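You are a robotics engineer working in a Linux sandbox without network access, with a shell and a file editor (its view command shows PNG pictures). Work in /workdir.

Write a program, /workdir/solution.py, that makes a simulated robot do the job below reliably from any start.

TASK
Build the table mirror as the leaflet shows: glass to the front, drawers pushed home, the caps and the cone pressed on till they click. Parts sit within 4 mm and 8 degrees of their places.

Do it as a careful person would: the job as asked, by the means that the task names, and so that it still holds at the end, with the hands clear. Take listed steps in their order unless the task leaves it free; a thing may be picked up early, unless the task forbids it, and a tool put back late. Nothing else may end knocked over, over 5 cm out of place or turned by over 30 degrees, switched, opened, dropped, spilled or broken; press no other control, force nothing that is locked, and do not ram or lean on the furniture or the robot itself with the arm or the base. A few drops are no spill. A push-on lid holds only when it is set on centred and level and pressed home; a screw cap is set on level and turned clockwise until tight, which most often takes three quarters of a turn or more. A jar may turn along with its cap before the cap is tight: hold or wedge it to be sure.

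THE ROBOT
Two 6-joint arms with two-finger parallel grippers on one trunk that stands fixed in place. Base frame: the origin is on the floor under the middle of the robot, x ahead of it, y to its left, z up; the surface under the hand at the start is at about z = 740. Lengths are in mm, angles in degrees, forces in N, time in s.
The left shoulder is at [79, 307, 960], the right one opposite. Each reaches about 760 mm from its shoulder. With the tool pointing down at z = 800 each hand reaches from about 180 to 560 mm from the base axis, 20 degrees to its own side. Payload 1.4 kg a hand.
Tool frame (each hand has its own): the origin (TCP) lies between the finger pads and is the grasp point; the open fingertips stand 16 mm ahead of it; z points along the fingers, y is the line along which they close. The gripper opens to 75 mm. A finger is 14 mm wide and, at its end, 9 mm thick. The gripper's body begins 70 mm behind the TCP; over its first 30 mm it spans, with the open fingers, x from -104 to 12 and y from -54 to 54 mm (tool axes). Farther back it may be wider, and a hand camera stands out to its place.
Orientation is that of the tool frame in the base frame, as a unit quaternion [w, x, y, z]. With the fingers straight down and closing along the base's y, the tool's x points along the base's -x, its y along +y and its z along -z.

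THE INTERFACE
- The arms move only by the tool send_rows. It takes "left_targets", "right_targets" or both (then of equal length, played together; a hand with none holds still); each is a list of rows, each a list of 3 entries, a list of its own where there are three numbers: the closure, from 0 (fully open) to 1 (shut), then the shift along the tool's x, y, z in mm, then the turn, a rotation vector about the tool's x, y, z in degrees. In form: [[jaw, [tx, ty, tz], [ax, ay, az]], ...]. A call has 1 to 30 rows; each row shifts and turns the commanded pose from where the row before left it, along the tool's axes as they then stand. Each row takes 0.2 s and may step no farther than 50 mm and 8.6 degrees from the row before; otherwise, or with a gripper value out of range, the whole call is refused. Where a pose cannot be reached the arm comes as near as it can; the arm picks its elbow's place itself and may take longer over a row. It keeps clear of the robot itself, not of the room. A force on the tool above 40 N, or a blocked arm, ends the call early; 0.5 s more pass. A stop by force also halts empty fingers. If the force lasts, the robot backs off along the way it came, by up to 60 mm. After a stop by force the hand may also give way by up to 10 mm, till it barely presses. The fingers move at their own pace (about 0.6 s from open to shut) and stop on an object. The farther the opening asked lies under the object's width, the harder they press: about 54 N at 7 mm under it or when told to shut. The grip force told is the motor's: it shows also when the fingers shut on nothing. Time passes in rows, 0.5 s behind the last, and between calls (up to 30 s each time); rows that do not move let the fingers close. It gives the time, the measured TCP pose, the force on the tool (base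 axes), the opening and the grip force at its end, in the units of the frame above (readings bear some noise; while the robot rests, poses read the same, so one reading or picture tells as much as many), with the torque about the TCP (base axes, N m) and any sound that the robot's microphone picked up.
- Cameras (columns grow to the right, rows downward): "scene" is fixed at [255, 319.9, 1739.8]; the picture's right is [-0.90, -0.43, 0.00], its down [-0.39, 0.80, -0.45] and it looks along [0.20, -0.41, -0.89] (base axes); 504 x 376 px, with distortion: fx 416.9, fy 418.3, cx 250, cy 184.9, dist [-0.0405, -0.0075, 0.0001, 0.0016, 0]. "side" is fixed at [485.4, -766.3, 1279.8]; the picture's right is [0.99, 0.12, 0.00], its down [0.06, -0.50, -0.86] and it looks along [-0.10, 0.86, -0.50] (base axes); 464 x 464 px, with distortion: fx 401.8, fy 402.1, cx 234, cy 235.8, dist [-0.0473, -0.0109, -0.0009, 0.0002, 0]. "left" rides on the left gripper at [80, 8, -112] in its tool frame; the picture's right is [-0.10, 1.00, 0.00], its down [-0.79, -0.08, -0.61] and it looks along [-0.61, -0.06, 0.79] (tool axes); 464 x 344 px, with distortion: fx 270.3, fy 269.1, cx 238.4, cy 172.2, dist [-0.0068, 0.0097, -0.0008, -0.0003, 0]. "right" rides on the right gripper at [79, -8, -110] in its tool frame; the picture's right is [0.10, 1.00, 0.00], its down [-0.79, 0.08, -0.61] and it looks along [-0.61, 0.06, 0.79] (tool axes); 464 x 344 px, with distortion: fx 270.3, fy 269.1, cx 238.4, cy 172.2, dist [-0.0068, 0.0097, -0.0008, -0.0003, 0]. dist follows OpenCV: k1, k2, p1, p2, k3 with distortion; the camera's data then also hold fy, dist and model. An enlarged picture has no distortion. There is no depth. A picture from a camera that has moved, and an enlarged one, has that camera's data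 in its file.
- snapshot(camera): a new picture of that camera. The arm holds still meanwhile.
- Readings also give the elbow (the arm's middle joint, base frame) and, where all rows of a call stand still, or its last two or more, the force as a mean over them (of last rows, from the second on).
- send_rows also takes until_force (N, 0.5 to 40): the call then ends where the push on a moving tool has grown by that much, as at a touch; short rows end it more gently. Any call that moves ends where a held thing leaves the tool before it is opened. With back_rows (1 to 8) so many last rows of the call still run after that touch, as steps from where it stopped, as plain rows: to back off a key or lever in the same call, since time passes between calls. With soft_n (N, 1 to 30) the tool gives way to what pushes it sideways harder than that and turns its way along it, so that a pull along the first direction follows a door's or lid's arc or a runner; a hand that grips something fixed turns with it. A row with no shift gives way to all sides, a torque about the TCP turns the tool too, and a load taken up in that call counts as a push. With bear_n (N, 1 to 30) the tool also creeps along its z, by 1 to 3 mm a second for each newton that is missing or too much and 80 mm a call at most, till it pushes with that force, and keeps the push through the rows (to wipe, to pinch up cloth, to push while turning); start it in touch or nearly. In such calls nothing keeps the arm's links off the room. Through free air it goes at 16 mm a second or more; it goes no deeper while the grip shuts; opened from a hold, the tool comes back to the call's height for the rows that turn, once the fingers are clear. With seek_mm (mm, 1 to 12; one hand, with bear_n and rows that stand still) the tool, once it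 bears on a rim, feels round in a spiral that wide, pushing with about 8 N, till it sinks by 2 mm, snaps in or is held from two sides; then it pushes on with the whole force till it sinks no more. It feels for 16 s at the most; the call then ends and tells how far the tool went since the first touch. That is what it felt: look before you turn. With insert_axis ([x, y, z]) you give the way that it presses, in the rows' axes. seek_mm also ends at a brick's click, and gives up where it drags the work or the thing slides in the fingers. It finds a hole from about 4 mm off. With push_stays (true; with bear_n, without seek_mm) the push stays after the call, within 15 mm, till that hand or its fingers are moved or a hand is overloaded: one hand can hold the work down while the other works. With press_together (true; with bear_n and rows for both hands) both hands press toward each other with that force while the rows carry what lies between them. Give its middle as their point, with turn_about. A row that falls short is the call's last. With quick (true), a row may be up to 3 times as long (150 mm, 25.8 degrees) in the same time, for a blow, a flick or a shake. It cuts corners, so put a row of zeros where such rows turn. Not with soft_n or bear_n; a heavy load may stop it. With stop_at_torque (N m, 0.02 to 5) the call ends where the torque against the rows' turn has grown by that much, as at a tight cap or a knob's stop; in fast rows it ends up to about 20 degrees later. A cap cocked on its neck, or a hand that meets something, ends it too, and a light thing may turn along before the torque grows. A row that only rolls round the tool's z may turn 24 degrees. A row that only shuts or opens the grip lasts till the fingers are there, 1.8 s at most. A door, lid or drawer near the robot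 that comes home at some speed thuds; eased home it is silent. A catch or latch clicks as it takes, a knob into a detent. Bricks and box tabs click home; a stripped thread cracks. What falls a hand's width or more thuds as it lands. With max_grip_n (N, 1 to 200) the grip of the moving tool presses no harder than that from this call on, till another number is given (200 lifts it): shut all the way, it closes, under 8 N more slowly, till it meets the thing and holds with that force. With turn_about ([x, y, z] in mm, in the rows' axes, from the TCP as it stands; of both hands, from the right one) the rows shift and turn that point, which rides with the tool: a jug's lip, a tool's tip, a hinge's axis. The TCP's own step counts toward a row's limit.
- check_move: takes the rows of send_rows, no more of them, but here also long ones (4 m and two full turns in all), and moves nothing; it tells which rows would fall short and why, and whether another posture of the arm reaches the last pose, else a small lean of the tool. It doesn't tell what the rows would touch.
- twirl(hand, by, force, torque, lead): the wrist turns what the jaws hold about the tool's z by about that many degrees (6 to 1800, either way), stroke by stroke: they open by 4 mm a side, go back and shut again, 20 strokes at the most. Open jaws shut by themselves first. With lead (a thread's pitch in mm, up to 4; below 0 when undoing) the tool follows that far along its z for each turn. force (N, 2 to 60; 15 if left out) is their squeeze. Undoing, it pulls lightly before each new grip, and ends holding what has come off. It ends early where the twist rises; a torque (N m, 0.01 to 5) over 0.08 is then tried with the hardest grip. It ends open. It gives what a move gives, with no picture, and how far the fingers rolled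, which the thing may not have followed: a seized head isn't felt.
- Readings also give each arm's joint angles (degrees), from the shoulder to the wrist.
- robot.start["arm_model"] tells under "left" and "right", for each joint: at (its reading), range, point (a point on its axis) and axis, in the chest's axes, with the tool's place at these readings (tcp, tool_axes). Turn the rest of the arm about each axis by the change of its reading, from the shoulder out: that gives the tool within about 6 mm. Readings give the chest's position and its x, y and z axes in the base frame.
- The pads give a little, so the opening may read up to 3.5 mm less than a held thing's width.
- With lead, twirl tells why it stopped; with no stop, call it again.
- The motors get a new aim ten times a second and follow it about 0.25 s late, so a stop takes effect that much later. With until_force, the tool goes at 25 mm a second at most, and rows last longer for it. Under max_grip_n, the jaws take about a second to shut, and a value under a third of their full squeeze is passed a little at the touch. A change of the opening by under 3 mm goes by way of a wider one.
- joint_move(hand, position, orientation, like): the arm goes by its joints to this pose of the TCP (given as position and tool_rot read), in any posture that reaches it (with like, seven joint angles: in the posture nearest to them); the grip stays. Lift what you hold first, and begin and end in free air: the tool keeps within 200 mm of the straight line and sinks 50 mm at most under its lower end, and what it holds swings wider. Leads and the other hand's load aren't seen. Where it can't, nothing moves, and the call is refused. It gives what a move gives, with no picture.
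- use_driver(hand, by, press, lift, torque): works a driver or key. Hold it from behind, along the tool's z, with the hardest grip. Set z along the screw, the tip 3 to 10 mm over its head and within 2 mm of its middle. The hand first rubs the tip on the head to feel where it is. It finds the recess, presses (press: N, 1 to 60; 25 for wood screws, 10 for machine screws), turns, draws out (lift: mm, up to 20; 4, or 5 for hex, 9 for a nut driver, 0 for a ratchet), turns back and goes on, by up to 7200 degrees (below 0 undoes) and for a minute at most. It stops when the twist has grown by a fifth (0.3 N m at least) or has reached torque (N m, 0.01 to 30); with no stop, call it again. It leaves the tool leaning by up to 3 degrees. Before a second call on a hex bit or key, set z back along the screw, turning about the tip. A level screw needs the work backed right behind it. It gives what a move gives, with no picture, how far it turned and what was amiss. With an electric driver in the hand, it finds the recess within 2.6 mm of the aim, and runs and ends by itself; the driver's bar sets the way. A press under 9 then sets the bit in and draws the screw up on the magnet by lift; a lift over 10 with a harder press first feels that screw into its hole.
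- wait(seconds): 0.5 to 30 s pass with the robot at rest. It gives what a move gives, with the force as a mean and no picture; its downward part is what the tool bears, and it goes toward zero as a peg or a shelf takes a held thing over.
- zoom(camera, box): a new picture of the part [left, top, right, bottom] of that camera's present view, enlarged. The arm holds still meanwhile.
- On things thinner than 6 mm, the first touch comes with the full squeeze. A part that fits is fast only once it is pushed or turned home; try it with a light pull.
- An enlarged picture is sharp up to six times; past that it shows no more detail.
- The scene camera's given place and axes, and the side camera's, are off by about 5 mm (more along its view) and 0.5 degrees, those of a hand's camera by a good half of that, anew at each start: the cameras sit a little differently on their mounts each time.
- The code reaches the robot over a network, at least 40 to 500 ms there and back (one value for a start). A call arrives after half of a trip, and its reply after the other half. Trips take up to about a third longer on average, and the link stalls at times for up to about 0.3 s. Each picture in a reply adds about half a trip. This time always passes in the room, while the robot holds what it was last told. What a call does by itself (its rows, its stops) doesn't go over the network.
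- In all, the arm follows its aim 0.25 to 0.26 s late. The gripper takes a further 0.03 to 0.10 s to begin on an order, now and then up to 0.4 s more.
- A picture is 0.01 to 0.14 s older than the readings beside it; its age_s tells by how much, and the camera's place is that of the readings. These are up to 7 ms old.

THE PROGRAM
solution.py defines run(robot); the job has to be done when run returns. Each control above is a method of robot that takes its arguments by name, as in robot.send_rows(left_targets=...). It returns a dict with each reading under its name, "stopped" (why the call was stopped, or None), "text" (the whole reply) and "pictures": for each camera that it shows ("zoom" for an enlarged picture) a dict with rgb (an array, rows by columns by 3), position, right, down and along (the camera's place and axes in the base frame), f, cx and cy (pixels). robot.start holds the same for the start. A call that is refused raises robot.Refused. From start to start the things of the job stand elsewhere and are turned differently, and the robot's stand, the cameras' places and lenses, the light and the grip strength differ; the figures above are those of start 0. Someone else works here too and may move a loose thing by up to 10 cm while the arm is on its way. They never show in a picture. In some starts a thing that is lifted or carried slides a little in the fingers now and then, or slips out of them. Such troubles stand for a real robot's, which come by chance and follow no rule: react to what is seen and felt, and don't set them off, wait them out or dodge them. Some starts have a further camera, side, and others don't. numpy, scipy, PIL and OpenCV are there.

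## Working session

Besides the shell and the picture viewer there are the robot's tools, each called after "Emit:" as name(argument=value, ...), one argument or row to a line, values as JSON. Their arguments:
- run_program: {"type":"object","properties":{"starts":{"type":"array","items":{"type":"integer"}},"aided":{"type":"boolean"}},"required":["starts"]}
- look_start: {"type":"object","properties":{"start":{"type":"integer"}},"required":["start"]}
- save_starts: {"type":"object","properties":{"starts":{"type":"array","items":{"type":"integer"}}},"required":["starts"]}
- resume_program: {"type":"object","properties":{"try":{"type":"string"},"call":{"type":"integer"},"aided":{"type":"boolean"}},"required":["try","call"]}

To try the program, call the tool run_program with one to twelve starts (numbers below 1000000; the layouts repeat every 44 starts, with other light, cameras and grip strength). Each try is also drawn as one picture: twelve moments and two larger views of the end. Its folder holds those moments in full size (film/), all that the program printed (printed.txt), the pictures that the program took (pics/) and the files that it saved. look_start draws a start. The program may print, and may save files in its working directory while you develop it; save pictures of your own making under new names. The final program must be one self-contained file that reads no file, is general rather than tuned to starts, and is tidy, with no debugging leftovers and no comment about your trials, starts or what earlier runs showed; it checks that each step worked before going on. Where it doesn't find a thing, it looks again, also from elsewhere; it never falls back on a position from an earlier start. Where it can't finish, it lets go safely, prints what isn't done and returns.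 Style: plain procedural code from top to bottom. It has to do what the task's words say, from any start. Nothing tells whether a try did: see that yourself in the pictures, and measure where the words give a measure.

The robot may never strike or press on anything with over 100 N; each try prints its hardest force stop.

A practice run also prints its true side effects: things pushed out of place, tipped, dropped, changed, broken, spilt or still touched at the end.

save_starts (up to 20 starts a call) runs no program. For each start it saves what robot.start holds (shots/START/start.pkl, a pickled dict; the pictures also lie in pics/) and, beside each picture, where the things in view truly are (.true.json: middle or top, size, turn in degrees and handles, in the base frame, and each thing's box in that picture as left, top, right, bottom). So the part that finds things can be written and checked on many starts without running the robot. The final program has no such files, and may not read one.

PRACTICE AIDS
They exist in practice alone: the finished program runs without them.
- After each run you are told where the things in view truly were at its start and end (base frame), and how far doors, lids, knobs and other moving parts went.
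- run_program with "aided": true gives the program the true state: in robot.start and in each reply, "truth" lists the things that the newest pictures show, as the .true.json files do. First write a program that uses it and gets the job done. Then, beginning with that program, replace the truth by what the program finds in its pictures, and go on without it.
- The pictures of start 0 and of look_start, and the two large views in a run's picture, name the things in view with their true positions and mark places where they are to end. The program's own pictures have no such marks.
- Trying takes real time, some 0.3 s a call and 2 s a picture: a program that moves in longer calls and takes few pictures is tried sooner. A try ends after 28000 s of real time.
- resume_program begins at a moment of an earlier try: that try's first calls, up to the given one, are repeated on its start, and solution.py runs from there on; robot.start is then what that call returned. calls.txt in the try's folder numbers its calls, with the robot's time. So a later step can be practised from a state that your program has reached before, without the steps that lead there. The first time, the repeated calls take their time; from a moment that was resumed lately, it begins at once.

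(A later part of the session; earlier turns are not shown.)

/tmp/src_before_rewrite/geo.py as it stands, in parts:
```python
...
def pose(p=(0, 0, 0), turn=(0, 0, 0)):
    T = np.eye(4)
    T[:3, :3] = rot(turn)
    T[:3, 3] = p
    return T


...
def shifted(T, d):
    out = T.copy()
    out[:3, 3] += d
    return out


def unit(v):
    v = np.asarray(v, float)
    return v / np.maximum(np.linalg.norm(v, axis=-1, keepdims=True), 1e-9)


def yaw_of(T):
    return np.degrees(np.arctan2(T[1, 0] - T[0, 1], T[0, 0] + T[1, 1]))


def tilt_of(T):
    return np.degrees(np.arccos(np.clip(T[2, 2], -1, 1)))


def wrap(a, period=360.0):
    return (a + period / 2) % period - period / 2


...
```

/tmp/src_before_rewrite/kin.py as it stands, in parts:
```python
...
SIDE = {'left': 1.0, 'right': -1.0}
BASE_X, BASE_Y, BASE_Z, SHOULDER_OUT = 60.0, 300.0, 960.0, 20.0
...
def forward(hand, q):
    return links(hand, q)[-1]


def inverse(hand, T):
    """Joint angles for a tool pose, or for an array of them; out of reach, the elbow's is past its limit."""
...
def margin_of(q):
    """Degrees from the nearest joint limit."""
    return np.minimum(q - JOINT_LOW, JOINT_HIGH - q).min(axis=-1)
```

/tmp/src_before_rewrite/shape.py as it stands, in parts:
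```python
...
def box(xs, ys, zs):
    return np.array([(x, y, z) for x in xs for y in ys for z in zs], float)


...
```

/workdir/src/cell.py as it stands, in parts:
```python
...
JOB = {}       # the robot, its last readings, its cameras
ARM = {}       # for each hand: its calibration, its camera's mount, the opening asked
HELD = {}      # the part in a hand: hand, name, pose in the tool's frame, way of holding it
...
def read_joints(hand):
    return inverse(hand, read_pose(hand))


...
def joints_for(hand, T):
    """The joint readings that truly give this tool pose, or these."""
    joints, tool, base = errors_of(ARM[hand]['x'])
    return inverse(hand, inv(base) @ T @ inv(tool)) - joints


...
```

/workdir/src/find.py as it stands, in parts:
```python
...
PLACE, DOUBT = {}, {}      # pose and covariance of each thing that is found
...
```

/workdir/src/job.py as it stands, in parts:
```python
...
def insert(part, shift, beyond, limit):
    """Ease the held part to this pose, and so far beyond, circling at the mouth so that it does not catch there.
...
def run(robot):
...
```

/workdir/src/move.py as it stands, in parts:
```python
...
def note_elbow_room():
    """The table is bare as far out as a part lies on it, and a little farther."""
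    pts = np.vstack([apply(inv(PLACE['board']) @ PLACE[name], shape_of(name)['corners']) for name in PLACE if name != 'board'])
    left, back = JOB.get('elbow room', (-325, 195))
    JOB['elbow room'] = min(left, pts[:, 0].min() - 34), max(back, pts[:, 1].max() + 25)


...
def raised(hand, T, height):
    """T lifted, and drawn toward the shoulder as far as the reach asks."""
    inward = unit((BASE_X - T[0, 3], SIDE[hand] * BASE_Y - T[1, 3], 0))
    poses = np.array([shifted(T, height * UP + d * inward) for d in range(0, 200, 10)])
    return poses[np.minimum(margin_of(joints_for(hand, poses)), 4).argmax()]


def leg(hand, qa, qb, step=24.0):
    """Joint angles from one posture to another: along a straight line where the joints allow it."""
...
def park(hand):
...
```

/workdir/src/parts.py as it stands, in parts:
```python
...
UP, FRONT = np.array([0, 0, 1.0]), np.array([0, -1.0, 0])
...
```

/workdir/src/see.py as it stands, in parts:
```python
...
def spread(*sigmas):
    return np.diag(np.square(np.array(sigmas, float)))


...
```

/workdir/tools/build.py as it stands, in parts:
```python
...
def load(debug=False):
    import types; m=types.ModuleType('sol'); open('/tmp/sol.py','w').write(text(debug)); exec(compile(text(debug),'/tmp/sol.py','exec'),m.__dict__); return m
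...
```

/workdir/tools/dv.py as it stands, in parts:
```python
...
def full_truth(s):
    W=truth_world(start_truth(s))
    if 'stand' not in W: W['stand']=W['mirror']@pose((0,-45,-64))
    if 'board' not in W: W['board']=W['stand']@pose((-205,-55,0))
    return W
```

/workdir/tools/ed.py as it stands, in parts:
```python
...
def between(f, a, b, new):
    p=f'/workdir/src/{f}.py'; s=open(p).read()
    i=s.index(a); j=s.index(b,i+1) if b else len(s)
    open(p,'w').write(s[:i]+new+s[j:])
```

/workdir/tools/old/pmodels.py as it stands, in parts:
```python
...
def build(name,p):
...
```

```bash
cd /workdir && cat src/debug.py tools/t_plan.py tools/allplan.sh tools/build.py tools/log.sh
```

```text
# ================================================================ development only
import pickle as _pk, time as _time, os as _os, traceback as _tb, zlib as _zl
np.set_printoptions(precision=1, suppress=True, linewidth=220)
_D = {'n': 0, 'log': None, 'rec': None, 'truth': {}, 'looks': 0, 't0': _time.time(), 'views': [], 'depth': 0}


def _say(*a):
    if _D['log'] is None:
        _D['log'] = open('debug.txt', 'w')
    print(f"[{_D['n']}]", *a, file=_D['log'], flush=True)


def _truth_of(name):
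    key = {'chest': 'chest', 'mirror': 'round', 'drawer': name.split()[0] + ' mini', 'post': 'mirror post', 'cap': 'post cap',
           'dish': 'dish', 'cone': 'cone', 'stand': 'stand', 'board': 'board'}[kind_of(name)]
    return [t for t in _D.get('last', []) if key in t['name']]


def _rel(name, T):
    """estimate and truth in the chest's frame"""
    if 'chest' not in PLACE and HELD.get('name') != 'chest':
        return ''
    C = PLACE.get('chest', T)
    mid = lambda n, X: apply(X, (0, 0, 37) if n == 'chest' else shape_of(n)['middle'])
    est = mid(name, T)
    if name == 'chest':
        tr = _truth_of(name)
        return f"est {est} y{yaw_of(T):.1f} t{tilt_of(T):.1f}" + (f" true {tr[0]['centre']} y{tr[0]['yaw']} t{tr[0]['tilt']}" if tr else '')
    out = f"inchest {apply(inv(C), T[:3, 3])} r{rotvec(inv(C) @ T)}"
    tc, tr = _truth_of('chest'), _truth_of(name)
    if tc and tr:
        off = np.array(tc[0]['centre']) - mid('chest', C)
        t = min(tr, key=lambda t: np.linalg.norm(t['centre'] - off - est))
        out += f" err {(est + off - t['centre']) @ C[:3, :3]} ttilt {t.get('tilt')}"
    return out


_command = command
def command(control, **kw):
    if not _os.environ.get('REPLAY'):
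        with open('states.pkl', 'ab') as f:
            _pk.dump((_D['n'], {k: v for k, v in JOB.items() if k not in ('robot', 'now', 'views', 'screens')}, ARM, HELD, SEATED, PLACE, DOUBT, DONE), f)
    _D['n'] += 1
    r = _command(control, **kw)
    if _D['rec'] is None:
        _D['rec'] = open('replies.pkl', 'wb') if not _os.environ.get('REPLAY') else False
        if _D['rec']:
            _pk.dump(JOB['robot'].start, _D['rec'])
    if _D['rec']:
        slim = dict(r, pictures={c: dict(p, rgb=cv2.imencode('.png', p['rgb'])[1]) for c, p in r.get('pictures', {}).items()})
        _pk.dump((control, kw, slim), _D['rec']); _D['rec'].flush()
    if r.get('truth'):
        _D['last'] = r['truth']
    if control in ('send_rows', 'wait'):
        h = 'left' if 'left_targets' in kw else 'right'
        rows = kw.get(h + '_targets', [])
        opts = {k: v for k, v in kw.items() if 'targets' not in k}
        extra = {k: v for k, v in r.items() if not k.startswith(('left', 'right', 'chest')) and k not in ('text', 'clock', 'pictures', 'truth') and v}
        net = np.sum([row[1] for row in rows], axis=0) @ read_pose(h)[:3, :3].T if rows else 0
        _say(f"  {h[0]} {len(rows)} d{net} {opts or ''} p{np.array(r[h + '_position'])} F{np.array(r[h + '_force'])} gap {r[h + '_finger_gap']} {extra or ''}")
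    return r


_take_view = take_view
def take_view(camera, box=None):
    v = _take_view(camera, box)
    _D['views'].append(v)
    return v


def _overlay(view, things, others, text=''):
    im = view['rgb'][..., ::-1].copy()
    if things:
        pts, _, _, owner = outline(view, things, others, 5)
        for p in project(view, pts)[0]:
            cv2.circle(im, (int(p[0] * 16), int(p[1] * 16)), 8, (0, 255, 255), -1, cv2.LINE_AA, 4)
    cv2.putText(im, text, (3, 14), 0, 0.45, (255, 255, 255), 1)
    return im


_match_room = match_room
def match_room(*a):
    _D['fit'] = _match_room(*a)
    return _D['fit']


_locate = locate
def locate(*a, **k):
    r = _locate(*a, **k)
    _D.setdefault('loc', []).append(f"{r['score']:.2f}({r['share']:.2f},{r['colour']:.2f},{r['amount']:.0f})")
    return r


_look = look
def look(hand, name=None, *a, **k):
    _D['views'], _D['loc'], _D['fit'] = [], [], None
    before, was, held = tool_pose(hand), dict(PLACE), HELD.get('T')
    t = _time.time()
    verdict = _look(hand, name, *a, **k)
    T, fit = tool_pose(hand), _D['fit']
    _say(f"LOOK {hand[0]} {name} {verdict} fix {as_vector(T @ inv(before), T[:3, 3])[:3]}"
         + (f" m {fit['matched']:.0f}/{fit['amount'].sum():.0f}" if fit else ''), *_D['loc'])
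    if name and verdict == 'found':
        d = as_vector(PLACE[name] @ inv(was[name]), middle_of(*thing(name)))
        _say(f"   {name} moved{' MUCH' if abs(d).max() > 2 else ''} {d} {_rel(name, PLACE[name])}")
    if HELD.get('hand') == hand:
        d = as_vector(HELD['T'] @ inv(held), np.zeros(3))
        _say(f"   held {HELD['name']} slid{' MUCH' if abs(d).max() > 2.5 else ''} {d} {_rel(HELD['name'], T @ HELD['T'])}")
    ims = [_overlay(v, [thing(n) for n in PLACE] + load_of(hand, T), [p + (1.0,) for p in gripper_at(T, read_gap(hand))],
                    f"{_D['n']} {name}") for v in _D['views']]
    _os.makedirs('dbg', exist_ok=True)
    cv2.imwrite(f"dbg/{_D['n']:04d}.jpg", np.hstack([im[:344] if len(im) >= 344 else np.pad(im, ((0, 344 - len(im)), (0, 0), (0, 0))) for im in ims]), [1, 90])
    return verdict


_measure = measure
def measure(name, *a):
    _D['loc'] = []
    at, plain = _measure(name, *a)
    _say('MEASURE', name, plain, *_D['loc'], 'NONE' if at is None else
         f"off {middle_of(shape_of(name), at) - middle_of(shape_of(name), seat_near(name, at))} " + _rel(name, PLACE['chest'] @ at))
    return at, plain


_push = push
def push(hand, *a, **k):
    lag = _push(hand, *a, **k)
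    _say('   lag', lag @ PLACE['chest'][:3, :3] if 'chest' in PLACE else lag)
    return lag


_went_in = went_in
def went_in(name, *a):
    r = _went_in(name, *a)
    _say('WENT_IN' if r else 'STUCK', name, JOB['heard'].split())
    return r


_take_stock = take_stock
def take_stock(view, names):
    _D['loc'] = []
    r = _take_stock(view, names)
    _say('STOCK missing', [n for n in names if n not in PLACE], '; '.join(f"{n} {_rel(n, PLACE[n])}" for n in PLACE if n == 'chest'))
    _os.makedirs('dbg', exist_ok=True)
    cv2.imwrite(f"dbg/{_D['n']:04d}s.jpg", _overlay(view, [thing(n) for n in PLACE], []), [1, 90])
    return r


def _traced(name):
    inner = globals()[name]
    def outer(*a, **k):
        _say(name.upper(), *[x for x in a if isinstance(x, str)],
             *[f"{x['hand']} pitch {x['way']['pitch']} w {x['way']['width']} cost {x['cost']:.1f}"
               for x in a if isinstance(x, dict) and 'way' in x], f"t={_time.time() - _D['t0']:.0f}")
        try:
            return inner(*a, **k)
        except Trouble as e:
            if not getattr(e, 'said', False):
                _say('TROUBLE', e); e.said = True
            raise
    globals()[name] = outer


for _n in ('survey', 'calibrate', 'take', 'line_up', 'let_go', 'put_down', 'set_chest', 'push_home', 'bring', 'recover', 'inspect', 'centre_mirror', 'next_step'):
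    if _n in globals():
        _traced(_n)

def restore(robot, run_dir, n):
    """state of an earlier try after its call n"""
    with open(f'/workdir/runs/{run_dir}/states.pkl', 'rb') as f:
        while True:
            st = _pk.load(f)
            if st[0] == n:
                break
    for store, saved in zip((JOB, ARM, HELD, SEATED, PLACE, DOUBT, DONE), st[1:]):
        store.clear()
        store.update(saved)
    JOB.update(robot=robot, now=robot.start, heard=JOB.get('heard', ''), troubles=JOB.get('troubles', 0))
    _D['n'] = n
    cv2.setNumThreads(1)
    if 'left_position' not in robot.start:
        command('wait', seconds=0.5)


_run = run
def run(robot):
    try:
        if _os.path.exists('/workdir/hook.py'):
            exec(open('/workdir/hook.py').read(), globals())
        _run(robot)
    except Exception:
        _say(_tb.format_exc())
        print('CRASH', _tb.format_exc().splitlines()[-1])
    _say(f"END t={_time.time() - _D['t0']:.0f} cpu={_time.process_time():.0f}")
"""dry run of the planning on true layouts"""
import sys; sys.path.insert(0,'/workdir/tools')
import build, time, numpy as np
from dv import full_truth
m=build.load(); 
def setup(s):
    for st in (m.JOB,m.ARM,m.HELD,m.SEATED,m.PLACE,m.DOUBT): st.clear()
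    m.PLACE.update(full_truth(s)); m.note_elbow_room()
    for h,y in (('left',8),('right',-8)):
        M=m.pose((80,y,-112),(0,-37.6,0))@m.pose(turn=(0,0,90))
        m.ARM[h]={'x':np.zeros(24),'mount':M,'gap':75,'tuned':True}
    Q.update(left=m.PARKED,right=m.PARKED)
Q={}; OUT=[]
m.read_joints=lambda h:Q[h]
def travel(hand,goal):
    j,room=m.route(hand,goal); Q[hand]=j[-1]
    if room<0: OUT.append(f'NOWAY({room:.0f})')
def take(name,plan):
    h,way=plan['hand'],plan['way']; part=m.PLACE[name]@plan['turn']; st=m.stops_of(part,way,m.lift_of(name,part))
    m.ARM[h]['gap']=m.opening(name,way); travel(h,st[2]); Q[h]=m.joints_for(h,st[1])
    m.HELD.update(hand=h,name=name,T=m.inv(way['G']),width=way['width'],way=way); m.PLACE.pop(name)
    OUT.append(f"{name[:4]}:{h[0].upper()}p{np.degrees(np.arccos(-way['G'][2,2])):.0f}"+(f"l{m.tilt_of(plan['turn']):.0f}" if name=='mirror' else '')+f"c{plan['cost']:.0f}")
def drop(goal):
    h=m.HELD['hand']; m.PLACE[m.HELD['name']]=goal
    Q[h]=m.joints_for(h,goal@m.inv(m.HELD['T'])@m.HELD['way']['back']); m.ARM[h]['gap']=min(75,m.HELD['width']+10); m.HELD.clear()
def put_down(goal):
    OUT[-1]+='>'
    if m.HELD['name']=='chest': OUT.append(f'@({goal[0,3]:.0f},{goal[1,3]:.0f},{m.yaw_of(goal):.0f})')
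    m.line_up(lambda:goal,14*m.UP); drop(goal)
m.travel=travel; m.take=take; m.put_down=put_down; m.survey=lambda:None
m.line_up=lambda goal,shift,*a,**k: travel(m.HELD['hand'],m.shifted(goal(),shift+6*m.unit(shift))@m.inv(m.HELD['T']))
m.move_to=lambda *a,**k:None
def fit_on_top(name,base,seat,spots,press,onto=None):
    drop(m.bring(name,base,seat,spots,onto)); m.SEATED.append(name)
def fit_drawer(name):
    home=m.seats_of(name)[0]; drop(m.bring(name,'chest',home,None)); h,G=m.plan_push(name); OUT[-1]+=f'/{h[0]}{m.wrap(m.yaw_of(G@m.pose(turn=(0,180,0)))-90):.0f}'; m.ready(h); m.ARM[h]['gap']=0; travel(h,m.PLACE['chest']@home@m.shifted(G,(0,-50,0))); m.PLACE[name]=m.PLACE['chest']@home; m.SEATED.append(name)
m.fit_on_top=fit_on_top; m.fit_drawer=fit_drawer
for s in map(int,sys.argv[1:]):
    setup(s); OUT.clear(); t=time.time()
    try:
        while m.next_step(): pass
    except m.Trouble as e: OUT.append('TROUBLE '+str(e))
    print(s,' '.join(OUT),f'{time.time()-t:.0f}s',flush=True)
export OMP_NUM_THREADS=1; cd /workdir; (python3 tools/t_plan.py 0 1 2 3 4 5 6 7 8 9 > /tmp/p1.txt 2>&1 &  python3 tools/t_plan.py 10 11 12 13 14 15 16 17 18 19 > /tmp/p2.txt 2>&1; wait); cat /tmp/p1.txt /tmp/p2.txt
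"""build.py [debug] : join src/*.py into solution.py"""
import re,sys
ORDER=['geo','kin','shape','parts','see','find','cell','move','plan','job']
def text(debug=False):
    body=[]
    for n in ORDER:
        s=open(f'/workdir/src/{n}.py').read()
        s=re.sub(r'^(from \w[\w.]* import .*|import \w+.*)\n','',s,flags=re.M)
        body.append(s.strip('\n'))
    s=open('/workdir/src/head.txt').read()+'\n\n'+'\n\n\n'.join(body)+'\n'
    if debug: s+='\n\n'+open('/workdir/src/debug.py').read()
    return s
def load(debug=False):
    import types; m=types.ModuleType('sol'); open('/tmp/sol.py','w').write(text(debug)); exec(compile(text(debug),'/tmp/sol.py','exec'),m.__dict__); return m
if __name__=='__main__':
    open('/workdir/solution.py','w').write(text('debug' in sys.argv))
#!/bin/sh
# log.sh RUNDIR FROMPATTERN [N] : the debug log from a pattern on, without one-row trims
sed -n "/$2/,\$p" runs/$1/debug.txt | grep -v "^\[[0-9]*\]   . 1 d[^{]*gap [0-9.]* $" | sed 's/  */ /g; s/\[ /[/g' | cut -c1-${4:-200} | head -${3:-60}
```

```bash
cd /workdir && cat src/see.py src/head.txt; cat tools/dv.py
```

```text
from shape import *
from scipy.linalg import block_diag


# ---------------------------------------------------------------- pictures and outline matching

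def make_view(pic):
    """A picture without distortion, as a view."""
    rgb = np.ascontiguousarray(pic['rgb'])
    K = np.array([[pic['f'], 0, pic['cx']], [0, pic.get('fy', pic['f']), pic['cy']], [0, 0, 1.0]])
    if pic.get('dist') is not None:
        maps = cv2.initUndistortRectifyMap(K, np.array(pic['dist'], float), None, K, rgb.shape[1::-1], cv2.CV_32F)
        rgb = cv2.remap(rgb, *maps, cv2.INTER_LINEAR, borderMode=cv2.BORDER_REPLICATE)
    u, _, vt = np.linalg.svd(np.c_[pic['right'], pic['down'], pic['along']])
    told = shifted(np.eye(4), pic['position'])
    told[:3, :3] = u @ vt
    return view_of(rgb, K, told)


def view_of(rgb, K, told):
    """A picture with its camera and its gradients."""
    tone = cv2.GaussianBlur(np.log(rgb.astype(np.float32) + 25), (0, 0), 0.8)
    tone = 2.0 * tone - tone.mean(axis=2, keepdims=True)
    gx, gy = (cv2.Sobel(tone, cv2.CV_32F, *d, scale=1 / 8) for d in ((1, 0), (0, 1)))
    floor = max(0.006, 2.5 * float(np.median(np.sqrt((gx * gx + gy * gy).mean(axis=2)))))
    return {'rgb': rgb, 'K': K, 'told': told, 'cam': told, 'gx': gx, 'gy': gy, 'floor': floor,
            'size': np.array(rgb.shape[1::-1])}


def project(view, pts):
    c = apply(inv(view['cam']), pts)
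    depth = np.maximum(c[..., 2], 1.0)
    return c[..., :2] / depth[..., None] * np.diag(view['K'])[:2] + view['K'][:2, 2], depth


def at_height(view, uv, z):
    """Where the rays through the pixels meet a level plane."""
    rays = np.c_[(uv - view['K'][:2, 2]) / np.diag(view['K'])[:2], np.ones(len(uv))] @ view['cam'][:3, :3].T
    eye = view['cam'][:3, 3]
    return eye + rays * ((z - eye[2]) / np.minimum(rays[:, 2], -0.05))[:, None]


def in_picture(view, uv, border=3):
    return ((uv >= border) & (uv <= view['size'] - 1 - border)).all(axis=-1)


def unhidden(view, pts, own, others):
    eye = view['cam'][:3, 3]
    keep = np.arange(len(pts))
    for (shape, T), grow in [(o, -0.25) for o in own] + [(o[:2], o[2]) for o in others]:
        keep = keep[~hidden_by(shape, T, eye, pts[keep], grow)]
    return keep


def outline(view, things, others=(), spacing=4.0, border=3):
    """Points on the edges of (shape, pose) things that the view shows: place, direction, weight, thing."""
    parts = []
    for k, (shape, T) in enumerate(things):
        sight = unit(apply(inv(T), view['cam'][:3, 3]) - shape['edge'])
        a, b = np.sum(sight * shape['n1'], axis=1), np.sum(sight * shape['n2'], axis=1)
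        rim = a * b < 0
        i = np.flatnonzero(rim | (shape['sharp'] & (np.minimum(a, b) > 0.1)))
        pts, way = apply(T, shape['edge'][i]), shape['way'][i] @ T[:3, :3].T
        uv, depth = project(view, pts)
        span = np.linalg.norm(project(view, pts + way)[0] - uv, axis=1) * shape['length'][i]
        span[~in_picture(view, uv, border) | (depth < 20)] = 0
        chosen = np.diff(np.cumsum(np.minimum(span / spacing, 1)) // 1, prepend=0) > 0
        weight = np.where(rim[i], 1.0, 0.5) * np.clip(span / spacing, 1, 3)
        parts.append(np.c_[pts, way, weight, np.full(len(i), k)][chosen])
    rows = np.vstack(parts)
    rows = rows[unhidden(view, rows[:, :3], things, others)]
    return rows[:, :3], rows[:, 3:6], rows[:, 6], rows[:, 7].astype(int)


def edge_normals(view, pts, way):
    uv = project(view, pts)[0]
    t = unit(project(view, pts + 0.1 * way)[0] - uv)
    return uv, np.c_[-t[:, 1], t[:, 0]]


def edge_strength(view, gx, gy, nx, ny):
    """How clearly there is an edge across the normal, and the raw gradient."""
    across = np.sqrt(np.mean((gx * nx + gy * ny) ** 2, axis=-1))
    along = np.sqrt(np.mean((gy * nx - gx * ny) ** 2, axis=-1))
    g = np.maximum(across - 1.5 * along, 0)
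    return g / (g + 2 * view['floor']), across


def edges_near(view, uv, normal, reach):
    """Offsets (px) and strengths of the edges met along each normal."""
    steps = np.arange(-reach - 1, reach + 2, dtype=np.float32)
    side = np.c_[normal[:, 1], -normal[:, 0]]
    gx = gy = 0
    for s in (-1.5, 0, 1.5):
        at = ((uv + s * side)[:, None] + steps[None, :, None] * normal[:, None]).astype(np.float32)
        gx = gx + cv2.remap(view['gx'], at, None, cv2.INTER_LINEAR) / 3
        gy = gy + cv2.remap(view['gy'], at, None, cv2.INTER_LINEAR) / 3
    strength, g = edge_strength(view, gx, gy, normal[:, 0, None, None], normal[:, 1, None, None])
    a, b, c = g[:, :-2], g[:, 1:-1], g[:, 2:]
    peak = (b > a) & (b >= c) & (strength[:, 1:-1] > 0.2)
    offset = steps[1:-1] + np.where(peak, 0.5 * (a - c) / np.minimum(a - 2 * b + c, -1e-9), 0)
    return offset, np.where(peak, strength[:, 1:-1], 0)


def best_edges(offset, strength, expected, sigma):
    like = strength ** 2 * np.exp(-0.5 * ((offset - expected[:, None]) / sigma[:, None]) ** 2)
    i, j = np.arange(len(like)), like.argmax(axis=1)
    return offset[i, j], strength[i, j], like[i, j]


def pixel_slopes(view, pts, normal, pivot):
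    """Pixels along the normals for each mm of shift and each degree of turn about the pivot."""
    R = view['cam'][:3, :3]
    c = (pts - view['cam'][:3, 3]) @ R
    n = normal * np.diag(view['K'])[:2]
    d = (np.c_[n, -np.sum(n * c[:, :2], axis=1) / c[:, 2]] / c[:, 2:]) @ R.T
    return np.c_[d, np.radians(np.cross(pts - pivot, d))]


def motion(x, pivot):
    return pose(pivot + x[:3], x[3:]) @ pose(-pivot)


def as_vector(M, pivot):
    return np.r_[apply(M, pivot) - pivot, rotvec(M)]


def adjust(views, bodies, slacks, others, pivot, cov, start=None, blur=(3, 2, 1.4, 1.1)):
    """Lay the edges of bodies, each a list of (shape, pose) things, on those in the views of one camera.

    The bodies share one motion about the pivot (covariance cov: the camera's error), and each has one of
    its own about its middle (covariances slacks); start holds first guesses of these motions.
    Gives the motions and their covariances, and each thing's amount of edges in view and matched share.
    """
    prior = block_diag(*[np.linalg.inv(c) for c in [cov] + list(slacks)])
    pivots = np.array([pivot] + [middle_of(*body[0]) for body in bodies])
    body_of = np.repeat(np.arange(len(bodies)), [len(body) for body in bodies]) + 1
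    moves = list(start or [np.eye(4)] * len(pivots))
    info, share, amount = prior, np.zeros(len(body_of)), np.zeros(len(body_of))
    for sigma in blur:
        now = [thing for body, M in zip(bodies, moves[1:]) for thing in moved(moves[0] @ M, body)]
        centres = np.array([apply(M, p) for M, p in zip(moves, pivots)])
        rows = []
        for view in views:
            pts, way, weight, owner = outline(view, now, others)
            if len(pts):
                uv, normal = edge_normals(view, pts, way)
                J = np.zeros((len(pts), len(pivots), 6))
                J[:, 0] = pixel_slopes(view, pts, normal, centres[0])
                J[np.arange(len(pts)), body_of[owner]] = pixel_slopes(
                    view, pts, normal, apply(moves[0], centres[body_of[owner]]))
                noise = np.hypot(0.9, 0.25 * view['K'][0, 0] / project(view, pts)[1])
                rows.append((J.reshape(len(pts), -1), weight, owner, noise)
                            + edges_near(view, uv, normal, int(3 * sigma * noise.max()) + 3))
        if not rows:
            break
        widest = max(row[4].shape[1] for row in rows)
        rows = [row[:4] + tuple(np.pad(a, ((0, 0), (0, widest - a.shape[1]))) for a in row[4:]) for row in rows]
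        J, weight, owner, noise, offset, strength = (np.concatenate(x) for x in zip(*rows))
        x0 = np.concatenate([as_vector(M, p) for M, p in zip(moves, pivots)])
        x = np.zeros(len(x0))
        for _ in range(4):
            found, clear, like = best_edges(offset, strength, J @ x, sigma * noise)
            w = 0.25 * weight * like / noise ** 2
            info = prior + J.T @ (w[:, None] * J)
            x = np.linalg.solve(info, J.T @ (w * found) - prior @ x0)
        moves = [motion(d, p) @ M for d, p, M in zip(x.reshape(-1, 6), centres, moves)]
        fits = np.minimum(clear / 0.5, 1) * np.exp(-0.5 * ((found - J @ x) / (1.3 * noise)) ** 2)
        amount = np.bincount(owner, weight, len(body_of))
        share = np.bincount(owner, weight * fits, len(body_of)) / np.maximum(amount, 1e-6)
    full = np.linalg.inv(info)
    return {'moves': moves, 'covs': [full[i:i + 6, i:i + 6] for i in range(0, len(full), 6)],
            'share': share, 'amount': amount}


def spread(*sigmas):
    return np.diag(np.square(np.array(sigmas, float)))


def cov_about(cov, T, point):
    """A covariance of motions in the frame T, as one in base axes about the point."""
    J = block_diag(T[:3, :3], T[:3, :3])
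    J[:3, 3:] = np.radians(np.cross(T[:3, :3].T, point - T[:3, 3])).T
    return J @ cov @ J.T


EXACT = spread(*[0.001] * 6)


# ---------------------------------------------------------------- coarse search by edges and colours

# log(red / green), log(blue / green) and their spreads
COLOURS = {'white': (0.03, -0.05, 0.05, 0.06), 'felt': (-0.11, -0.16, 0.06, 0.07), 'gold': (0.21, -0.52, 0.12, 0.2),
           'yellow': (0.16, -0.72, 0.11, 0.2), 'blue': (-0.55, 0.3, 0.22, 0.14), 'green': (-0.5, -0.15, 0.16, 0.1),
           'pink': (0.55, 0.17, 0.18, 0.13), 'purple': (0.2, 0.52, 0.12, 0.22), 'rose': (0.3, 0.05, 0.12, 0.08),
           'wood': (0.18, -0.28, 0.08, 0.1), 'black': (0.0, 0.0, 0.12, 0.16)}
DIRECTIONS = 8
LAYER = {name: DIRECTIONS + i for i, name in enumerate(COLOURS)}


def chroma(rgb):
    tone = np.log(cv2.GaussianBlur(rgb.astype(np.float32), (0, 0), 0.7) + 4)
    return tone[..., 0] - tone[..., 1], tone[..., 2] - tone[..., 1], tone.max(axis=2)


def colour_map(view, name):
    if 'chroma' not in view:
        view['chroma'] = chroma(view['rgb'])
    a, b, light = view['chroma']
    a0, b0, sa, sb = COLOURS[name]
    cast = view.get('cast', (0, 0))
    like = np.exp(-0.5 * (((a - a0 - cast[0]) / sa) ** 2 + ((b - b0 - cast[1]) / sb) ** 2) ** 2 / 3)
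    if name == 'black':
        return np.maximum(like * np.clip((4.6 - light) / 0.4, 0, 1), light < 3.3).astype(np.float32)
    dark = (4.1 if name == 'white' else 3.5) - 0.6 * view.get('shaded', False)
    glare = 0.0 if name == 'felt' else 0.5 * (view['rgb'].min(axis=2) > 232)
    return np.maximum(like * np.clip((light - dark) / 0.4, 0, 1), glare).astype(np.float32)


def score_layers(view, soft, masked):
    """Edge strength by direction and likeness to each colour, softened; a rim and the mask say nothing."""
    if 'layers' not in view:
        xx, xy, yy = ((a * b).mean(axis=2) for a, b in ((view['gx'],) * 2, (view['gx'], view['gy']), (view['gy'],) * 2))
        edges = []
        for a in np.arange(DIRECTIONS) * np.pi / DIRECTIONS:
            c, s = float(np.cos(a)), float(np.sin(a))
            across = np.maximum(xx * c * c + 2 * xy * c * s + yy * s * s, 0)
            g = np.maximum(np.sqrt(across) - 1.5 * np.sqrt(np.maximum(xx + yy - across, 0)), 0)
            edges.append(g * g / (g * g + 4 * view['floor'] ** 2))
        view['layers'] = {0: edges + [colour_map(view, name) for name in COLOURS]}
    if (soft, masked) not in view['layers']:
        disc = cv2.getStructuringElement(cv2.MORPH_ELLIPSE, (2 * int(soft * 0.7) + 1,) * 2)
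        layers = [cv2.GaussianBlur(cv2.dilate(m, disc) if i < DIRECTIONS else m, (0, 0), 0.6 * soft)
                  for i, m in enumerate(view['layers'][0])]
        layers = np.pad(np.array(layers, np.float32), ((0, 0), (1, 1), (1, 1)), constant_values=0.3)
        if masked and 'mask' in view:
            layers[:, 1:-1, 1:-1][:, view['mask']] = 0.3
        view['layers'][soft, masked] = layers
    return view['layers'][soft, masked]


def skin_points(view, things, others, count, border=2):
    """Up to count points on each thing's visible skin, with their colours' layers and their things."""
    rows = []
    for k, (shape, T) in enumerate(things):
        sight = unit(apply(inv(T), view['cam'][:3, 3]) - shape['skin'])
        pts = apply(T, shape['skin'])
        uv, depth = project(view, pts)
        facing = np.sum(sight * shape['skin_normal'], axis=1) > 0.2
        i = np.flatnonzero(facing & in_picture(view, uv, border) & (depth > 20))
        i = i[np.isin(shape['skin_colour'][i], list(LAYER))]
        for colour in np.unique(shape['skin_colour'][i]):
            j = i[shape['skin_colour'][i] == colour]
            j = j[::int(np.sqrt(len(i) * len(j)) / count) + 1]
            rows.append(np.c_[pts[j], np.full(len(j), LAYER[colour]), np.full(len(j), k)])
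    rows = np.vstack(rows + [np.zeros((0, 5))])
    rows = rows[unhidden(view, rows[:, :3], things, others)]
    return rows[:, :3], rows[:, 3].astype(int), rows[:, 4].astype(int)


def search(view, things, others, pivot, cov, tries=3000, masked=True, keep=3):
    """The best few (score, motion) for the things, drawn at random with covariance cov.

    They are then improved step by step; with keep 0 the best draw is given as it is.
    """
    rng = np.random.default_rng(1)
    root = np.linalg.cholesky(cov)
    pts, way, weight, _ = outline(view, things, others, 6.0, -30)
    skin, colour, _ = skin_points(view, things, others, 60, -30)
    if len(pts) < 6:
        return []
    thin, lean = slice(None, None, len(pts) // 260 + 1), slice(None, None, len(skin) // 140 + 1)
    pts, way, weight, skin, colour = pts[thin], way[thin], weight[thin], skin[lean], colour[lean]
    normal = edge_normals(view, pts, way)[1]
    layer = np.r_[np.round(np.arctan2(normal[:, 1], normal[:, 0]) / np.pi * DIRECTIONS).astype(int) % DIRECTIONS, colour]
    slopes = pixel_slopes(view, pts, normal, pivot) @ root
    sight = slopes.T @ slopes / len(pts)
    weight = np.r_[0.6 * weight / weight.sum(), np.full(len(skin), 0.4 / max(len(skin), 1))].astype(np.float32)
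    pts = (np.vstack([pts, skin]) - pivot).astype(np.float32)
    back, (width, height), K = inv(view['cam']), view['size'], view['K'].astype(np.float32)

    def scores(z, soft):
        layers = score_layers(view, soft, masked)
        x = z @ root.T
        R = (back[:3, :3] @ Rotation.from_rotvec(np.radians(x[:, 3:])).as_matrix()).astype(np.float32)
        c = R @ pts.T + apply(back, pivot + x[:, :3]).astype(np.float32)[:, :, None]
        depth = np.maximum(c[:, 2], 1)
        u = np.clip(c[:, 0] / depth * K[0, 0] + K[0, 2] + 1.5, 0, width + 1).astype(np.int32)
        v = np.clip(c[:, 1] / depth * K[1, 1] + K[1, 2] + 1.5, 0, height + 1).astype(np.int32)
        return layers[layer, v, u] @ weight - 0.003 * np.sum(z * z, axis=1)

    scatter = np.sqrt(np.trace(sight))
    soft = 6.0 if scatter > 16 else 3.0 if scatter > 5 else 1.5
    z = np.vstack([np.zeros((1, 6)), 1.2 * rng.standard_normal((tries, 6))])
    first = scores(z, soft)
    if not keep:
        return [(first.max(), motion(root @ z[first.argmax()], pivot))]
    z = z[np.argsort(-first)[:max(3, tries // 150)]]
    while soft >= 1.5:
        step = np.linalg.cholesky(np.linalg.inv(4 * np.eye(6) + sight / (0.6 * soft) ** 2))
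        for shrink in (1.0, 1.0, 0.6, 0.35):
            trial = z[:, None] + shrink * rng.standard_normal((len(z), 30, 6)) @ step.T
            trial[:, 0] = z
            s = scores(trial.reshape(-1, 6), soft).reshape(len(z), -1)
            z, best = trial[np.arange(len(z)), s.argmax(axis=1)], s.max(axis=1)
        order = np.argsort(-best)[:max(3, len(z) * 2 // 3)]
        z, best, soft = z[order], best[order], soft / 2
    chosen = []
    for i in range(len(z)):
        if all((z[i] - z[j]) @ sight @ (z[i] - z[j]) > 4 for j in chosen):
            chosen.append(i)
    return [(best[i], motion(root @ z[i], pivot)) for i in chosen[:keep]]


def colour_share(view, things, others):
    """How much of the things' visible skin has the colours that it should have."""
    pts, layer, _ = skin_points(view, things, others, 150)
    if len(pts) < 5:
        return 0.0
    u, v = np.round(project(view, pts)[0]).astype(int).T
    like = score_layers(view, 1.5, False)[layer, v + 1, u + 1]
    return float(np.average(like, weights=np.bincount(layer)[layer] ** -0.7))


def locate(views, body, others, cov, tries=1500, masked=True):
    """Search for a body round its supposed pose, first in the last view: its motion and how well it fits."""
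    pivot = middle_of(*body[0])
    best = {'move': np.eye(4), 'cov': cov, 'share': 0.0, 'amount': 0.0, 'colour': 0.0, 'score': 0.0}
    for _, M in search(views[-1], body, others, pivot, cov, tries, masked):
        fit = adjust(views, [body], [cov], others, pivot, EXACT, [np.eye(4), M], (2, 1.4, 1.1))
        colour = colour_share(views[-1], moved(fit['moves'][1], body), others)
        share = fit['share'] @ fit['amount'] / max(fit['amount'].sum(), 1)
        score = share * (0.3 + 0.7 * colour)
        if score > best['score']:
            best = {'move': fit['moves'][1], 'cov': fit['covs'][1], 'share': share, 'amount': fit['amount'].sum(),
                    'colour': colour, 'score': score}
    return best
"""Build the table mirror as the leaflet shows.

The fixed camera finds the parts by laying their shapes on its pictures. The hand cameras then tell where
the hands truly are, and guide each part into its seat.
"""
import cv2
import numpy as np
from scipy.linalg import block_diag
from scipy.spatial import ConvexHull
from scipy.spatial.transform import Rotation
import sys,pickle,json,glob,time; sys.path.insert(0,'/workdir/src'); sys.path.insert(0,'/workdir/tools')
from see import *
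from kin import *
from parts import *
from mont import mont
np.set_printoptions(precision=2,suppress=True,linewidth=200)
def draw(view,things,others=(),scale=1.5,col=(0,255,255),im=None,text=None):
    if im is None: im=cv2.resize(view['rgb'][...,::-1],None,fx=scale,fy=scale,interpolation=cv2.INTER_CUBIC).copy()
    if things:
        pts,way,w,o=outline(view,things,others,spacing=4)
        for p in project(view,pts)[0]:
            q=(p+0.5)*scale-0.5
            cv2.circle(im,(int(q[0]*16),int(q[1]*16)),10,col,-1,cv2.LINE_AA,4)
    if text: cv2.putText(im,text,(3,14),0,0.45,(255,255,255),1)
    return im
def truth_world(things):
    W={};n={'post':0,'cap':0}
    for t in things:
        nm=t['name']; c=np.array(t['centre'])
        if 'yaw' not in t: continue
        T=pose(c,(0,0,t['yaw']))
        if 'chest' in nm: W['chest']=T@pose((0,0,-37))
        elif 'drawer' in nm: W[nm.split()[0]+' drawer']=T@pose((0,-37.5,-17))
        elif 'cap' in nm: n['cap']+=1; W[f"cap {n['cap']}"]=T@pose((0,0,-11))
        elif 'post' in nm: n['post']+=1; W[f"post {n['post']}"]=T@pose((0,0,-53.5))
        elif 'round' in nm: W['mirror']=T
        elif 'dish' in nm: W['dish']=T@pose((0,0,-8))
        elif 'cone' in nm: W['cone']=T@pose((0,0,-25))
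        elif 'stand' in nm: W['stand']=T@pose((0,0,-33))
        elif 'board' in nm: W['board']=T@pose((0,0,4))
    return W
def start_truth(s):
    T={}
    for f in glob.glob(f'/workdir/shots/{s}/pics/*.true.json'):
        for t in json.load(open(f))['things']: T[(t['name'],tuple(t['centre']))]=t
    return list(T.values())
def full_truth(s):
    W=truth_world(start_truth(s))
    if 'stand' not in W: W['stand']=W['mirror']@pose((0,-45,-64))
    if 'board' not in W: W['board']=W['stand']@pose((-205,-55,0))
    return W
```

```bash
cd /workdir && cat > tools/t_plan.py <<'EOF'
"""dry run of the job on true layouts, with a perfect arm and perfect looks"""
import sys; sys.path.insert(0,'/workdir/tools')
import build, time, numpy as np
from dv import full_truth
m=build.load()
Q={}; GAP={}; OUT=[]; N=[0]
def begin(s):
    for st in (m.JOB,m.ARM,m.HELD,m.SEATED,m.PLACE,m.DOUBT,m.DONE): st.clear()
    m.PLACE.update(full_truth(s)); m.note_elbow_room(); m.JOB['heard']=''
    for n in m.PLACE: m.DOUBT[n]=m.spread(1,1,1,1,1,1)
    for h,y in (('left',8),('right',-8)):
        M=m.pose((80,y,-112),(0,-37.6,0))@m.pose(turn=(0,0,90))
        m.ARM[h]={'x':np.zeros(24),'mount':M,'gap':75,'tuned':True}
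        Q[h]=m.forward(h,m.PARKED); GAP[h]=75
m.begin=begin
m.read_pose=lambda h:Q[h]
m.read_gap=lambda h:GAP[h]
W=[0]
def command(control,**kw):
    N[0]+=1
    for h in m.SIDE:
        for jaw,t,r in kw.get(h+'_targets',[]):
            assert np.linalg.norm(t)<=50 and np.linalg.norm(r)<=8.6,(t,r)
            Q[h]=Q[h]@m.pose(t,r); GAP[h]=W[0] if jaw==1 else 75*(1-jaw)
            if m.margin_of(m.inverse(h,Q[h]))<-1: OUT.append('LIM')
    m.JOB['heard']+=' snap'
    return {'stopped':None,'text':''}
m.command=command
def look(*a,**k): N[0]+=2; return 'found'
m.look=look
m.measure=lambda name,seat,play:(seat,True)
m.survey=lambda:[m.park(h) for h in m.SIDE]
_take=m.take
def take(name,plan,*a):
    W[0]=plan['way']['width']
    OUT.append(f"{name[:4]}:{plan['hand'][0].upper()}p{plan['way']['pitch']}"+(f"l{m.tilt_of(plan['turn']):.0f}" if name=='mirror' else '')+f"c{plan['cost']:.0f}")
    _take(name,plan,*a)
m.take=take
_pd=m.put_down
def put_down(goal):
    OUT.append('>'+(f'@({goal[0,3]:.0f},{goal[1,3]:.0f},{m.yaw_of(goal):.0f})' if m.HELD['name']=='chest' else ''))
    _pd(goal)
m.put_down=put_down
_pp=m.plan_push
def plan_push(name):
    h,G=_pp(name); OUT.append(f'/{h[0]}{m.wrap(m.yaw_of(G@m.pose(turn=(0,180,0)))-90):.0f}'); return h,G
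m.plan_push=plan_push
m.print=lambda *a:OUT.append('['+' '.join(map(str,a))+']')
if __name__=='__main__':
  for s in map(int,sys.argv[1:]):
    OUT.clear(); t=time.time(); N[0]=0
    m.run(s)
    print(s,' '.join(OUT),f'{time.time()-t:.0f}s n{N[0]}',flush=True)
EOF
OMP_NUM_THREADS=1 python3 tools/t_plan.py 0 5
```

```text
0 dish:Lp12c1 > ches:Rp12c5 >@(448,-86,-129) purp:Lp30c0 /l0 gree:Lp30c0 /l0 pink:Lp12c3 /l-45 cone:Rp12c0 dish:Lp22c0 post:Rp24c0 post:Rp24c0 mirr:Rp15l5c2 LIM LIM LIM LIM LIM LIM LIM LIM LIM LIM LIM LIM LIM LIM LIM LIM LIM LIM LIM LIM LIM LIM LIM LIM LIM LIM LIM LIM LIM LIM LIM LIM LIM LIM LIM LIM LIM LIM LIM LIM LIM LIM LIM LIM cap :Rp37c1 cap :Rp22c0 [The mirror is built.] 27s n353
5 dish:Lp12c1 > ches:Lp12c9 >@(469,45,-91) pink:Lp30c1 /l0 gree:Lp0c7 /l-45 purp:Lp0c7 /l0 cone:Rp12c0 dish:Lp12c0 post:Rp24c0 post:Lp48c1 mirr:Rp45l0c0 cap :Rp30c1 cap :Lp22c0 [The mirror is built.] 21s n353
```

```bash
cd /workdir && cat > /tmp/lim.py <<'EOF'
import sys; sys.path.insert(0,'/workdir/tools')
import t_plan as t, traceback, numpy as np
np.set_printoptions(precision=0,suppress=True,linewidth=200)
m=t.m
c=m.command
def command(control,**kw):
    n=len(t.OUT); r=c(control,**kw)
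    if 'LIM' in t.OUT[n:]:
        h='left' if 'left_targets' in kw else 'right'
        print([f.name for f in traceback.extract_stack()[2:-1]], t.OUT[n:].count('LIM'), len(kw[h+'_targets']), h, m.read_joints(h))
    return r
m.command=command
m.run(int(sys.argv[1]))
EOF
OMP_NUM_THREADS=1 python3 /tmp/lim.py 0
```

```text
['next_step', 'fit_mirror', 'bring', 'line_up', 'travel', 'play'] 29 30 right [ 26.  17.  32. 117.  84. -25.]
['next_step', 'fit_mirror', 'bring', 'line_up', 'travel', 'play'] 15 20 right [ 26.  40.  49.  77.  84. -25.]
```

```bash
cd /workdir && python3 - <<'EOF'
import sys; sys.path.insert(0,'tools')
from ed import sub, between
between('move', 'def raised(', 'def leg(', '''def raised(hand, T, height):
    """T lifted by the height; where the joints ask for it, drawn toward the shoulder or lifted less."""
    inward = unit((BASE_X - T[0, 3], SIDE[hand] * BASE_Y - T[1, 3], 0))
    options = sorted(box(np.linspace(0, height, 8), range(0, 200, 10), (0,)), key=lambda o: 3 * o[0] + o[1])
    poses = np.array([shifted(T, (height - less) * UP + d * inward) for less, d, _ in options])
    return poses[np.minimum(margin_of(joints_for(hand, poses)), 3).argmax()]


''')
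EOF
cat tools/ed.py; sed -n '/^def raised/,/^def route/p' src/move.py; sed -i 's/ LIM//' /dev/null; sh tools/allplan.sh | sed 's/\( LIM\)\+/ LIM/g'
```

```text
"""sub(file, old, new): exact single replacement in src/"""
def sub(f, old, new):
    p=f'/workdir/src/{f}.py'; s=open(p).read()
    assert s.count(old)==1, (f, s.count(old), old[:70])
    open(p,'w').write(s.replace(old,new))
def between(f, a, b, new):
    p=f'/workdir/src/{f}.py'; s=open(p).read()
    i=s.index(a); j=s.index(b,i+1) if b else len(s)
    open(p,'w').write(s[:i]+new+s[j:])
def raised(hand, T, height):
    """T lifted by the height; where the joints ask for it, drawn toward the shoulder or lifted less."""
    inward = unit((BASE_X - T[0, 3], SIDE[hand] * BASE_Y - T[1, 3], 0))
    options = sorted(box(np.linspace(0, height, 8), range(0, 200, 10), (0,)), key=lambda o: 3 * o[0] + o[1])
    poses = np.array([shifted(T, (height - less) * UP + d * inward) for less, d, _ in options])
    return poses[np.minimum(margin_of(joints_for(hand, poses)), 3).argmax()]


def leg(hand, qa, qb, step=24.0):
    """Joint angles from one posture to another: along a straight line where the joints allow it."""
    joints = np.vstack([qa, joints_for(hand, line(pose_at(hand, qa), pose_at(hand, qb), step))])
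    if np.abs(np.diff(joints, axis=0)).max() < 12 and margin_of(joints).min() > min(margin_of(joints[[0, -1]]).min(), 4) - 1:
        return joints[1:]
    turn = np.abs(qb - qa)
    return np.linspace(qa, qb, int(max(turn[:3].sum() * 8 / step, turn.sum() / 7)) + 2)[1:]


def route(hand, goal):
0 dish:Lp12c1 > ches:Rp12c5 >@(448,-86,-129) purp:Lp30c0 /l0 gree:Lp30c0 /l0 pink:Lp12c3 /l-45 cone:Rp12c0 dish:Lp22c0 post:Rp24c0 post:Rp24c0 mirr:Rp15l5c2 cap :Rp37c1 cap :Rp22c0 [The mirror is built.] 24s n352
1 dish:Lp22c2 > ches:Lp12c4 >@(461,79,-95) pink:Lp24c0 /l0 gree:Lp12c3 /l0 purp:Lp12c5 /l-45 cone:Rp12c0 dish:Lp12c0 post:Rp24c0 post:Lp36c1 mirr:Rp45l0c0 cap :Lp22c1 cap :Lp22c0 [The mirror is built.] 24s n355
2 ches:Rp12c6 >@(480,9,-93) pink:Lp30c0 /l0 purp:Lp30c2 /l0 gree:Lp30c2 /l0 cone:Rp12c0 dish:Lp44c2 post:Rp24c0 post:Rp48c1 mirr:Rp45l5c1 cap :Rp22c0 cap :Lp30c1 [The mirror is built.] 22s n331
3 ches:Lp24c11 >@(403,16,-132) purp:Lp0c5 /l-45 pink:Lp30c2 /l0 gree:Lp0c7 /l-45 cone:Rp12c0 dish:Lp12c0 post:Rp24c0 post:Rp24c0 mirr:Rp30l0c0 cap :Rp12c0 cap :Lp22c0 [The mirror is built.] 20s n329
4 purp:Lp24c1 /l0 gree:Lp18c1 /l0 pink:Lp30c2 /l0 cone:Rp12c0 dish:Lp30c1 post:Rp24c0 [Trouble: the post 2 cannot be brought to its place] [Trouble: the post 2 cannot be brought to its place] [Trouble: the post 2 cannot be brought to its place] [Trouble: the post 2 cannot be brought to its place] [Trouble: the post 2 cannot be brought to its place] [Trouble: the post 2 cannot be brought to its place] [Trouble: the post 2 cannot be brought to its place] [Trouble: the post 2 cannot be brought to its place] [Not done: mirror, post 2, cap 1, cap 2] 25s n212
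5 dish:Lp12c1 > ches:Lp12c9 >@(469,45,-91) pink:Lp30c1 /l0 gree:Lp0c7 /l-45 purp:Lp0c7 /l0 cone:Rp12c0 dish:Lp12c0 post:Rp24c0 post:Lp48c1 mirr:Rp45l0c0 cap :Rp30c1 cap :Lp22c0 [The mirror is built.] 23s n352
6 dish:Lp12c2 > ches:Lp12c3 >@(484,42,-94) purp:Lp24c0 /l0 gree:Lp24c0 /l0 pink:Lp12c3 /l0 cone:Rp12c0 dish:Lp12c0 post:Rp24c0 post:Lp48c4 mirr:Rp45l0c1 cap :Rp30c1 cap :Lp30c1 [The mirror is built.] 21s n353
7 ches:Lp24c5 >@(477,48,-90) pink:Lp30c0 /l0 gree:Lp12c3 /l0 purp:Lp12c3 /l0 cone:Rp12c0 dish:Lp12c0 post:Rp24c0 post:Rp48c2 mirr:Rp45l0c1 cap :Rp30c1 cap :Lp22c0 [The mirror is built.] 22s n333
8 ches:Rp12c5 >@(485,-62,-89) purp:Rp18c1 /r0 gree:Lp18c1 /l0 pink:Lp12c7 /l0 cone:Rp12c0 dish:Lp37c1 post:Rp24c0 post:Rp36c1 mirr:Rp-30l5c1 cap :Rp22c1 cap :Rp30c1 [The mirror is built.] 23s n332
9 ches:Lp12c9 >@(485,-1,-91) purp:Lp12c1 /l0 gree:Lp12c1 /l0 pink:Lp0c3 > pink:Lp30c2 /l0 cone:Rp12c0 dish:Lp12c0 post:Rp24c0 post:Rp48c1 mirr:Rp45l0c1 cap :Rp22c1 cap :Lp30c1 [The mirror is built.] 26s n353
10 dish:Rp30c2 > ches:Lp-12c13 >@(449,54,-140) purp:Lp30c0 /l0 pink:Lp30c2 /l0 gree:Lp15c3 > gree:Lp12c3 /l0 cone:Rp12c0 dish:Lp22c3 post:Rp24c0 [Trouble: the post 2 cannot be brought to its place] [Trouble: the post 2 cannot be brought to its place] [Trouble: the post 2 cannot be brought to its place] [Trouble: the post 2 cannot be brought to its place] [Trouble: the post 2 cannot be brought to its place] [Trouble: the post 2 cannot be brought to its place] [Trouble: the post 2 cannot be brought to its place] [Trouble: the post 2 cannot be brought to its place] [Not done: mirror, post 2, cap 1, cap 2] 29s n287
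11 ches:Lp0c15 >@(459,-18,-82) purp:Lp30c0 /l0 gree:Lp12c1 /l-45 pink:Lp18c3 /l0 cone:Rp12c0 dish:Rp37c2 post:Rp24c0 post:Rp36c1 mirr:Rp45l12c5 cap :Rp30c2 cap :Rp30c1 [The mirror is built.] 25s n324
12 ches:Rp12c10 >@(463,-96,-90) pink:Lp24c0 /l0 purp:Rp18c2 /r0 gree:Lp12c3 /l0 cone:Rp12c0 dish:Lp30c1 post:Rp24c0 post:Rp24c0 mirr:Rp30l15c8 cap :Rp12c1 cap :Rp22c0 [The mirror is built.] 25s n340
13 dish:Lp12c1 > ches:Rp12c15 >@(423,76,-122) purp:Lp-6c5 /l-45 gree:Lp-6c5 /l-45 pink:Lp15c17 > pink:Rp12c7 /r0 cone:Rp12c0 dish:Lp12c0 post:Rp24c0 [Trouble: the post 2 cannot be brought to its place] [Trouble: the post 2 cannot be brought to its place] [Trouble: the post 2 cannot be brought to its place] [Trouble: the post 2 cannot be brought to its place] [Trouble: the post 2 cannot be brought to its place] [Trouble: the post 2 cannot be brought to its place] [Trouble: the post 2 cannot be brought to its place] [Trouble: the post 2 cannot be brought to its place] [Not done: mirror, post 2, cap 1, cap 2] 33s n282
14 ches:Rp24c12 >@(452,-75,-119) purp:Lp18c1 /l-45 gree:Lp30c0 /l0 pink:Lp30c4 > pink:Lp12c3 /l-45 cone:Rp12c0 dish:Lp37c1 post:Rp24c0 post:Rp24c0 mirr:Rp30l9c2 cap :Rp44c1 cap :Rp30c1 [The mirror is built.] 31s n353
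15 ches:Lp12c4 >@(424,97,-139) purp:Lp24c0 /l0 gree:Lp24c0 /l0 pink:Lp30c2 /l0 cone:Rp12c0 dish:Lp12c0 post:Rp24c0 post:Lp48c3 mirr:Rp30l0c0 cap :Rp12c0 cap :Lp22c0 [The mirror is built.] 21s n335
16 ches:Rp12c12 >@(373,63,-90) pink:Lp6c4 /l0 purp:Lp15c13 > purp:Lp0c8 /l0 gree:Lp-12c7 > gree:Lp6c5 /l0 cone:Rp-12c4 dish:Rp30c3 post:Lp24c0 post:Lp36c1 mirr:Rp30l0c0 cap :Rp-12c1 cap :Lp-5c1 [Trouble: the left hand has no free way] [The mirror is built.] 34s n382
17 dish:Rp22c5 > ches:Lp24c4 >@(452,-60,-130) pink:Lp30c0 /l0 purp:Lp30c2 /l0 gree:Lp30c2 /l0 cone:Rp12c0 dish:Rp22c1 post:Rp24c0 post:Rp24c0 mirr:Rp30l5c1 cap :Rp37c1 cap :Rp30c1 [The mirror is built.] 31s n347
18 ches:Rp12c5 >@(443,-100,-129) purp:Lp24c0 /l0 gree:Lp30c0 /l0 pink:Lp12c5 /l-45 cone:Rp12c0 dish:Rp37c2 post:Rp24c0 post:Rp24c0 mirr:Rp15l5c1 cap :Rp44c1 cap :Rp22c0 [The mirror is built.] 25s n325
19 ches:Rp12c15 >@(385,40,-140) purp:Lp0c5 /l-45 gree:Lp0c5 /l45 pink:Lp15c7 > pink:Lp30c2 /l0 cone:Rp12c0 dish:Lp12c0 post:Rp24c0 post:Rp24c0 mirr:Rp30l0c0 cap :Rp12c0 cap :Lp22c0 [The mirror is built.] 23s n358sed: couldn't edit /dev/null: not a regular file
```

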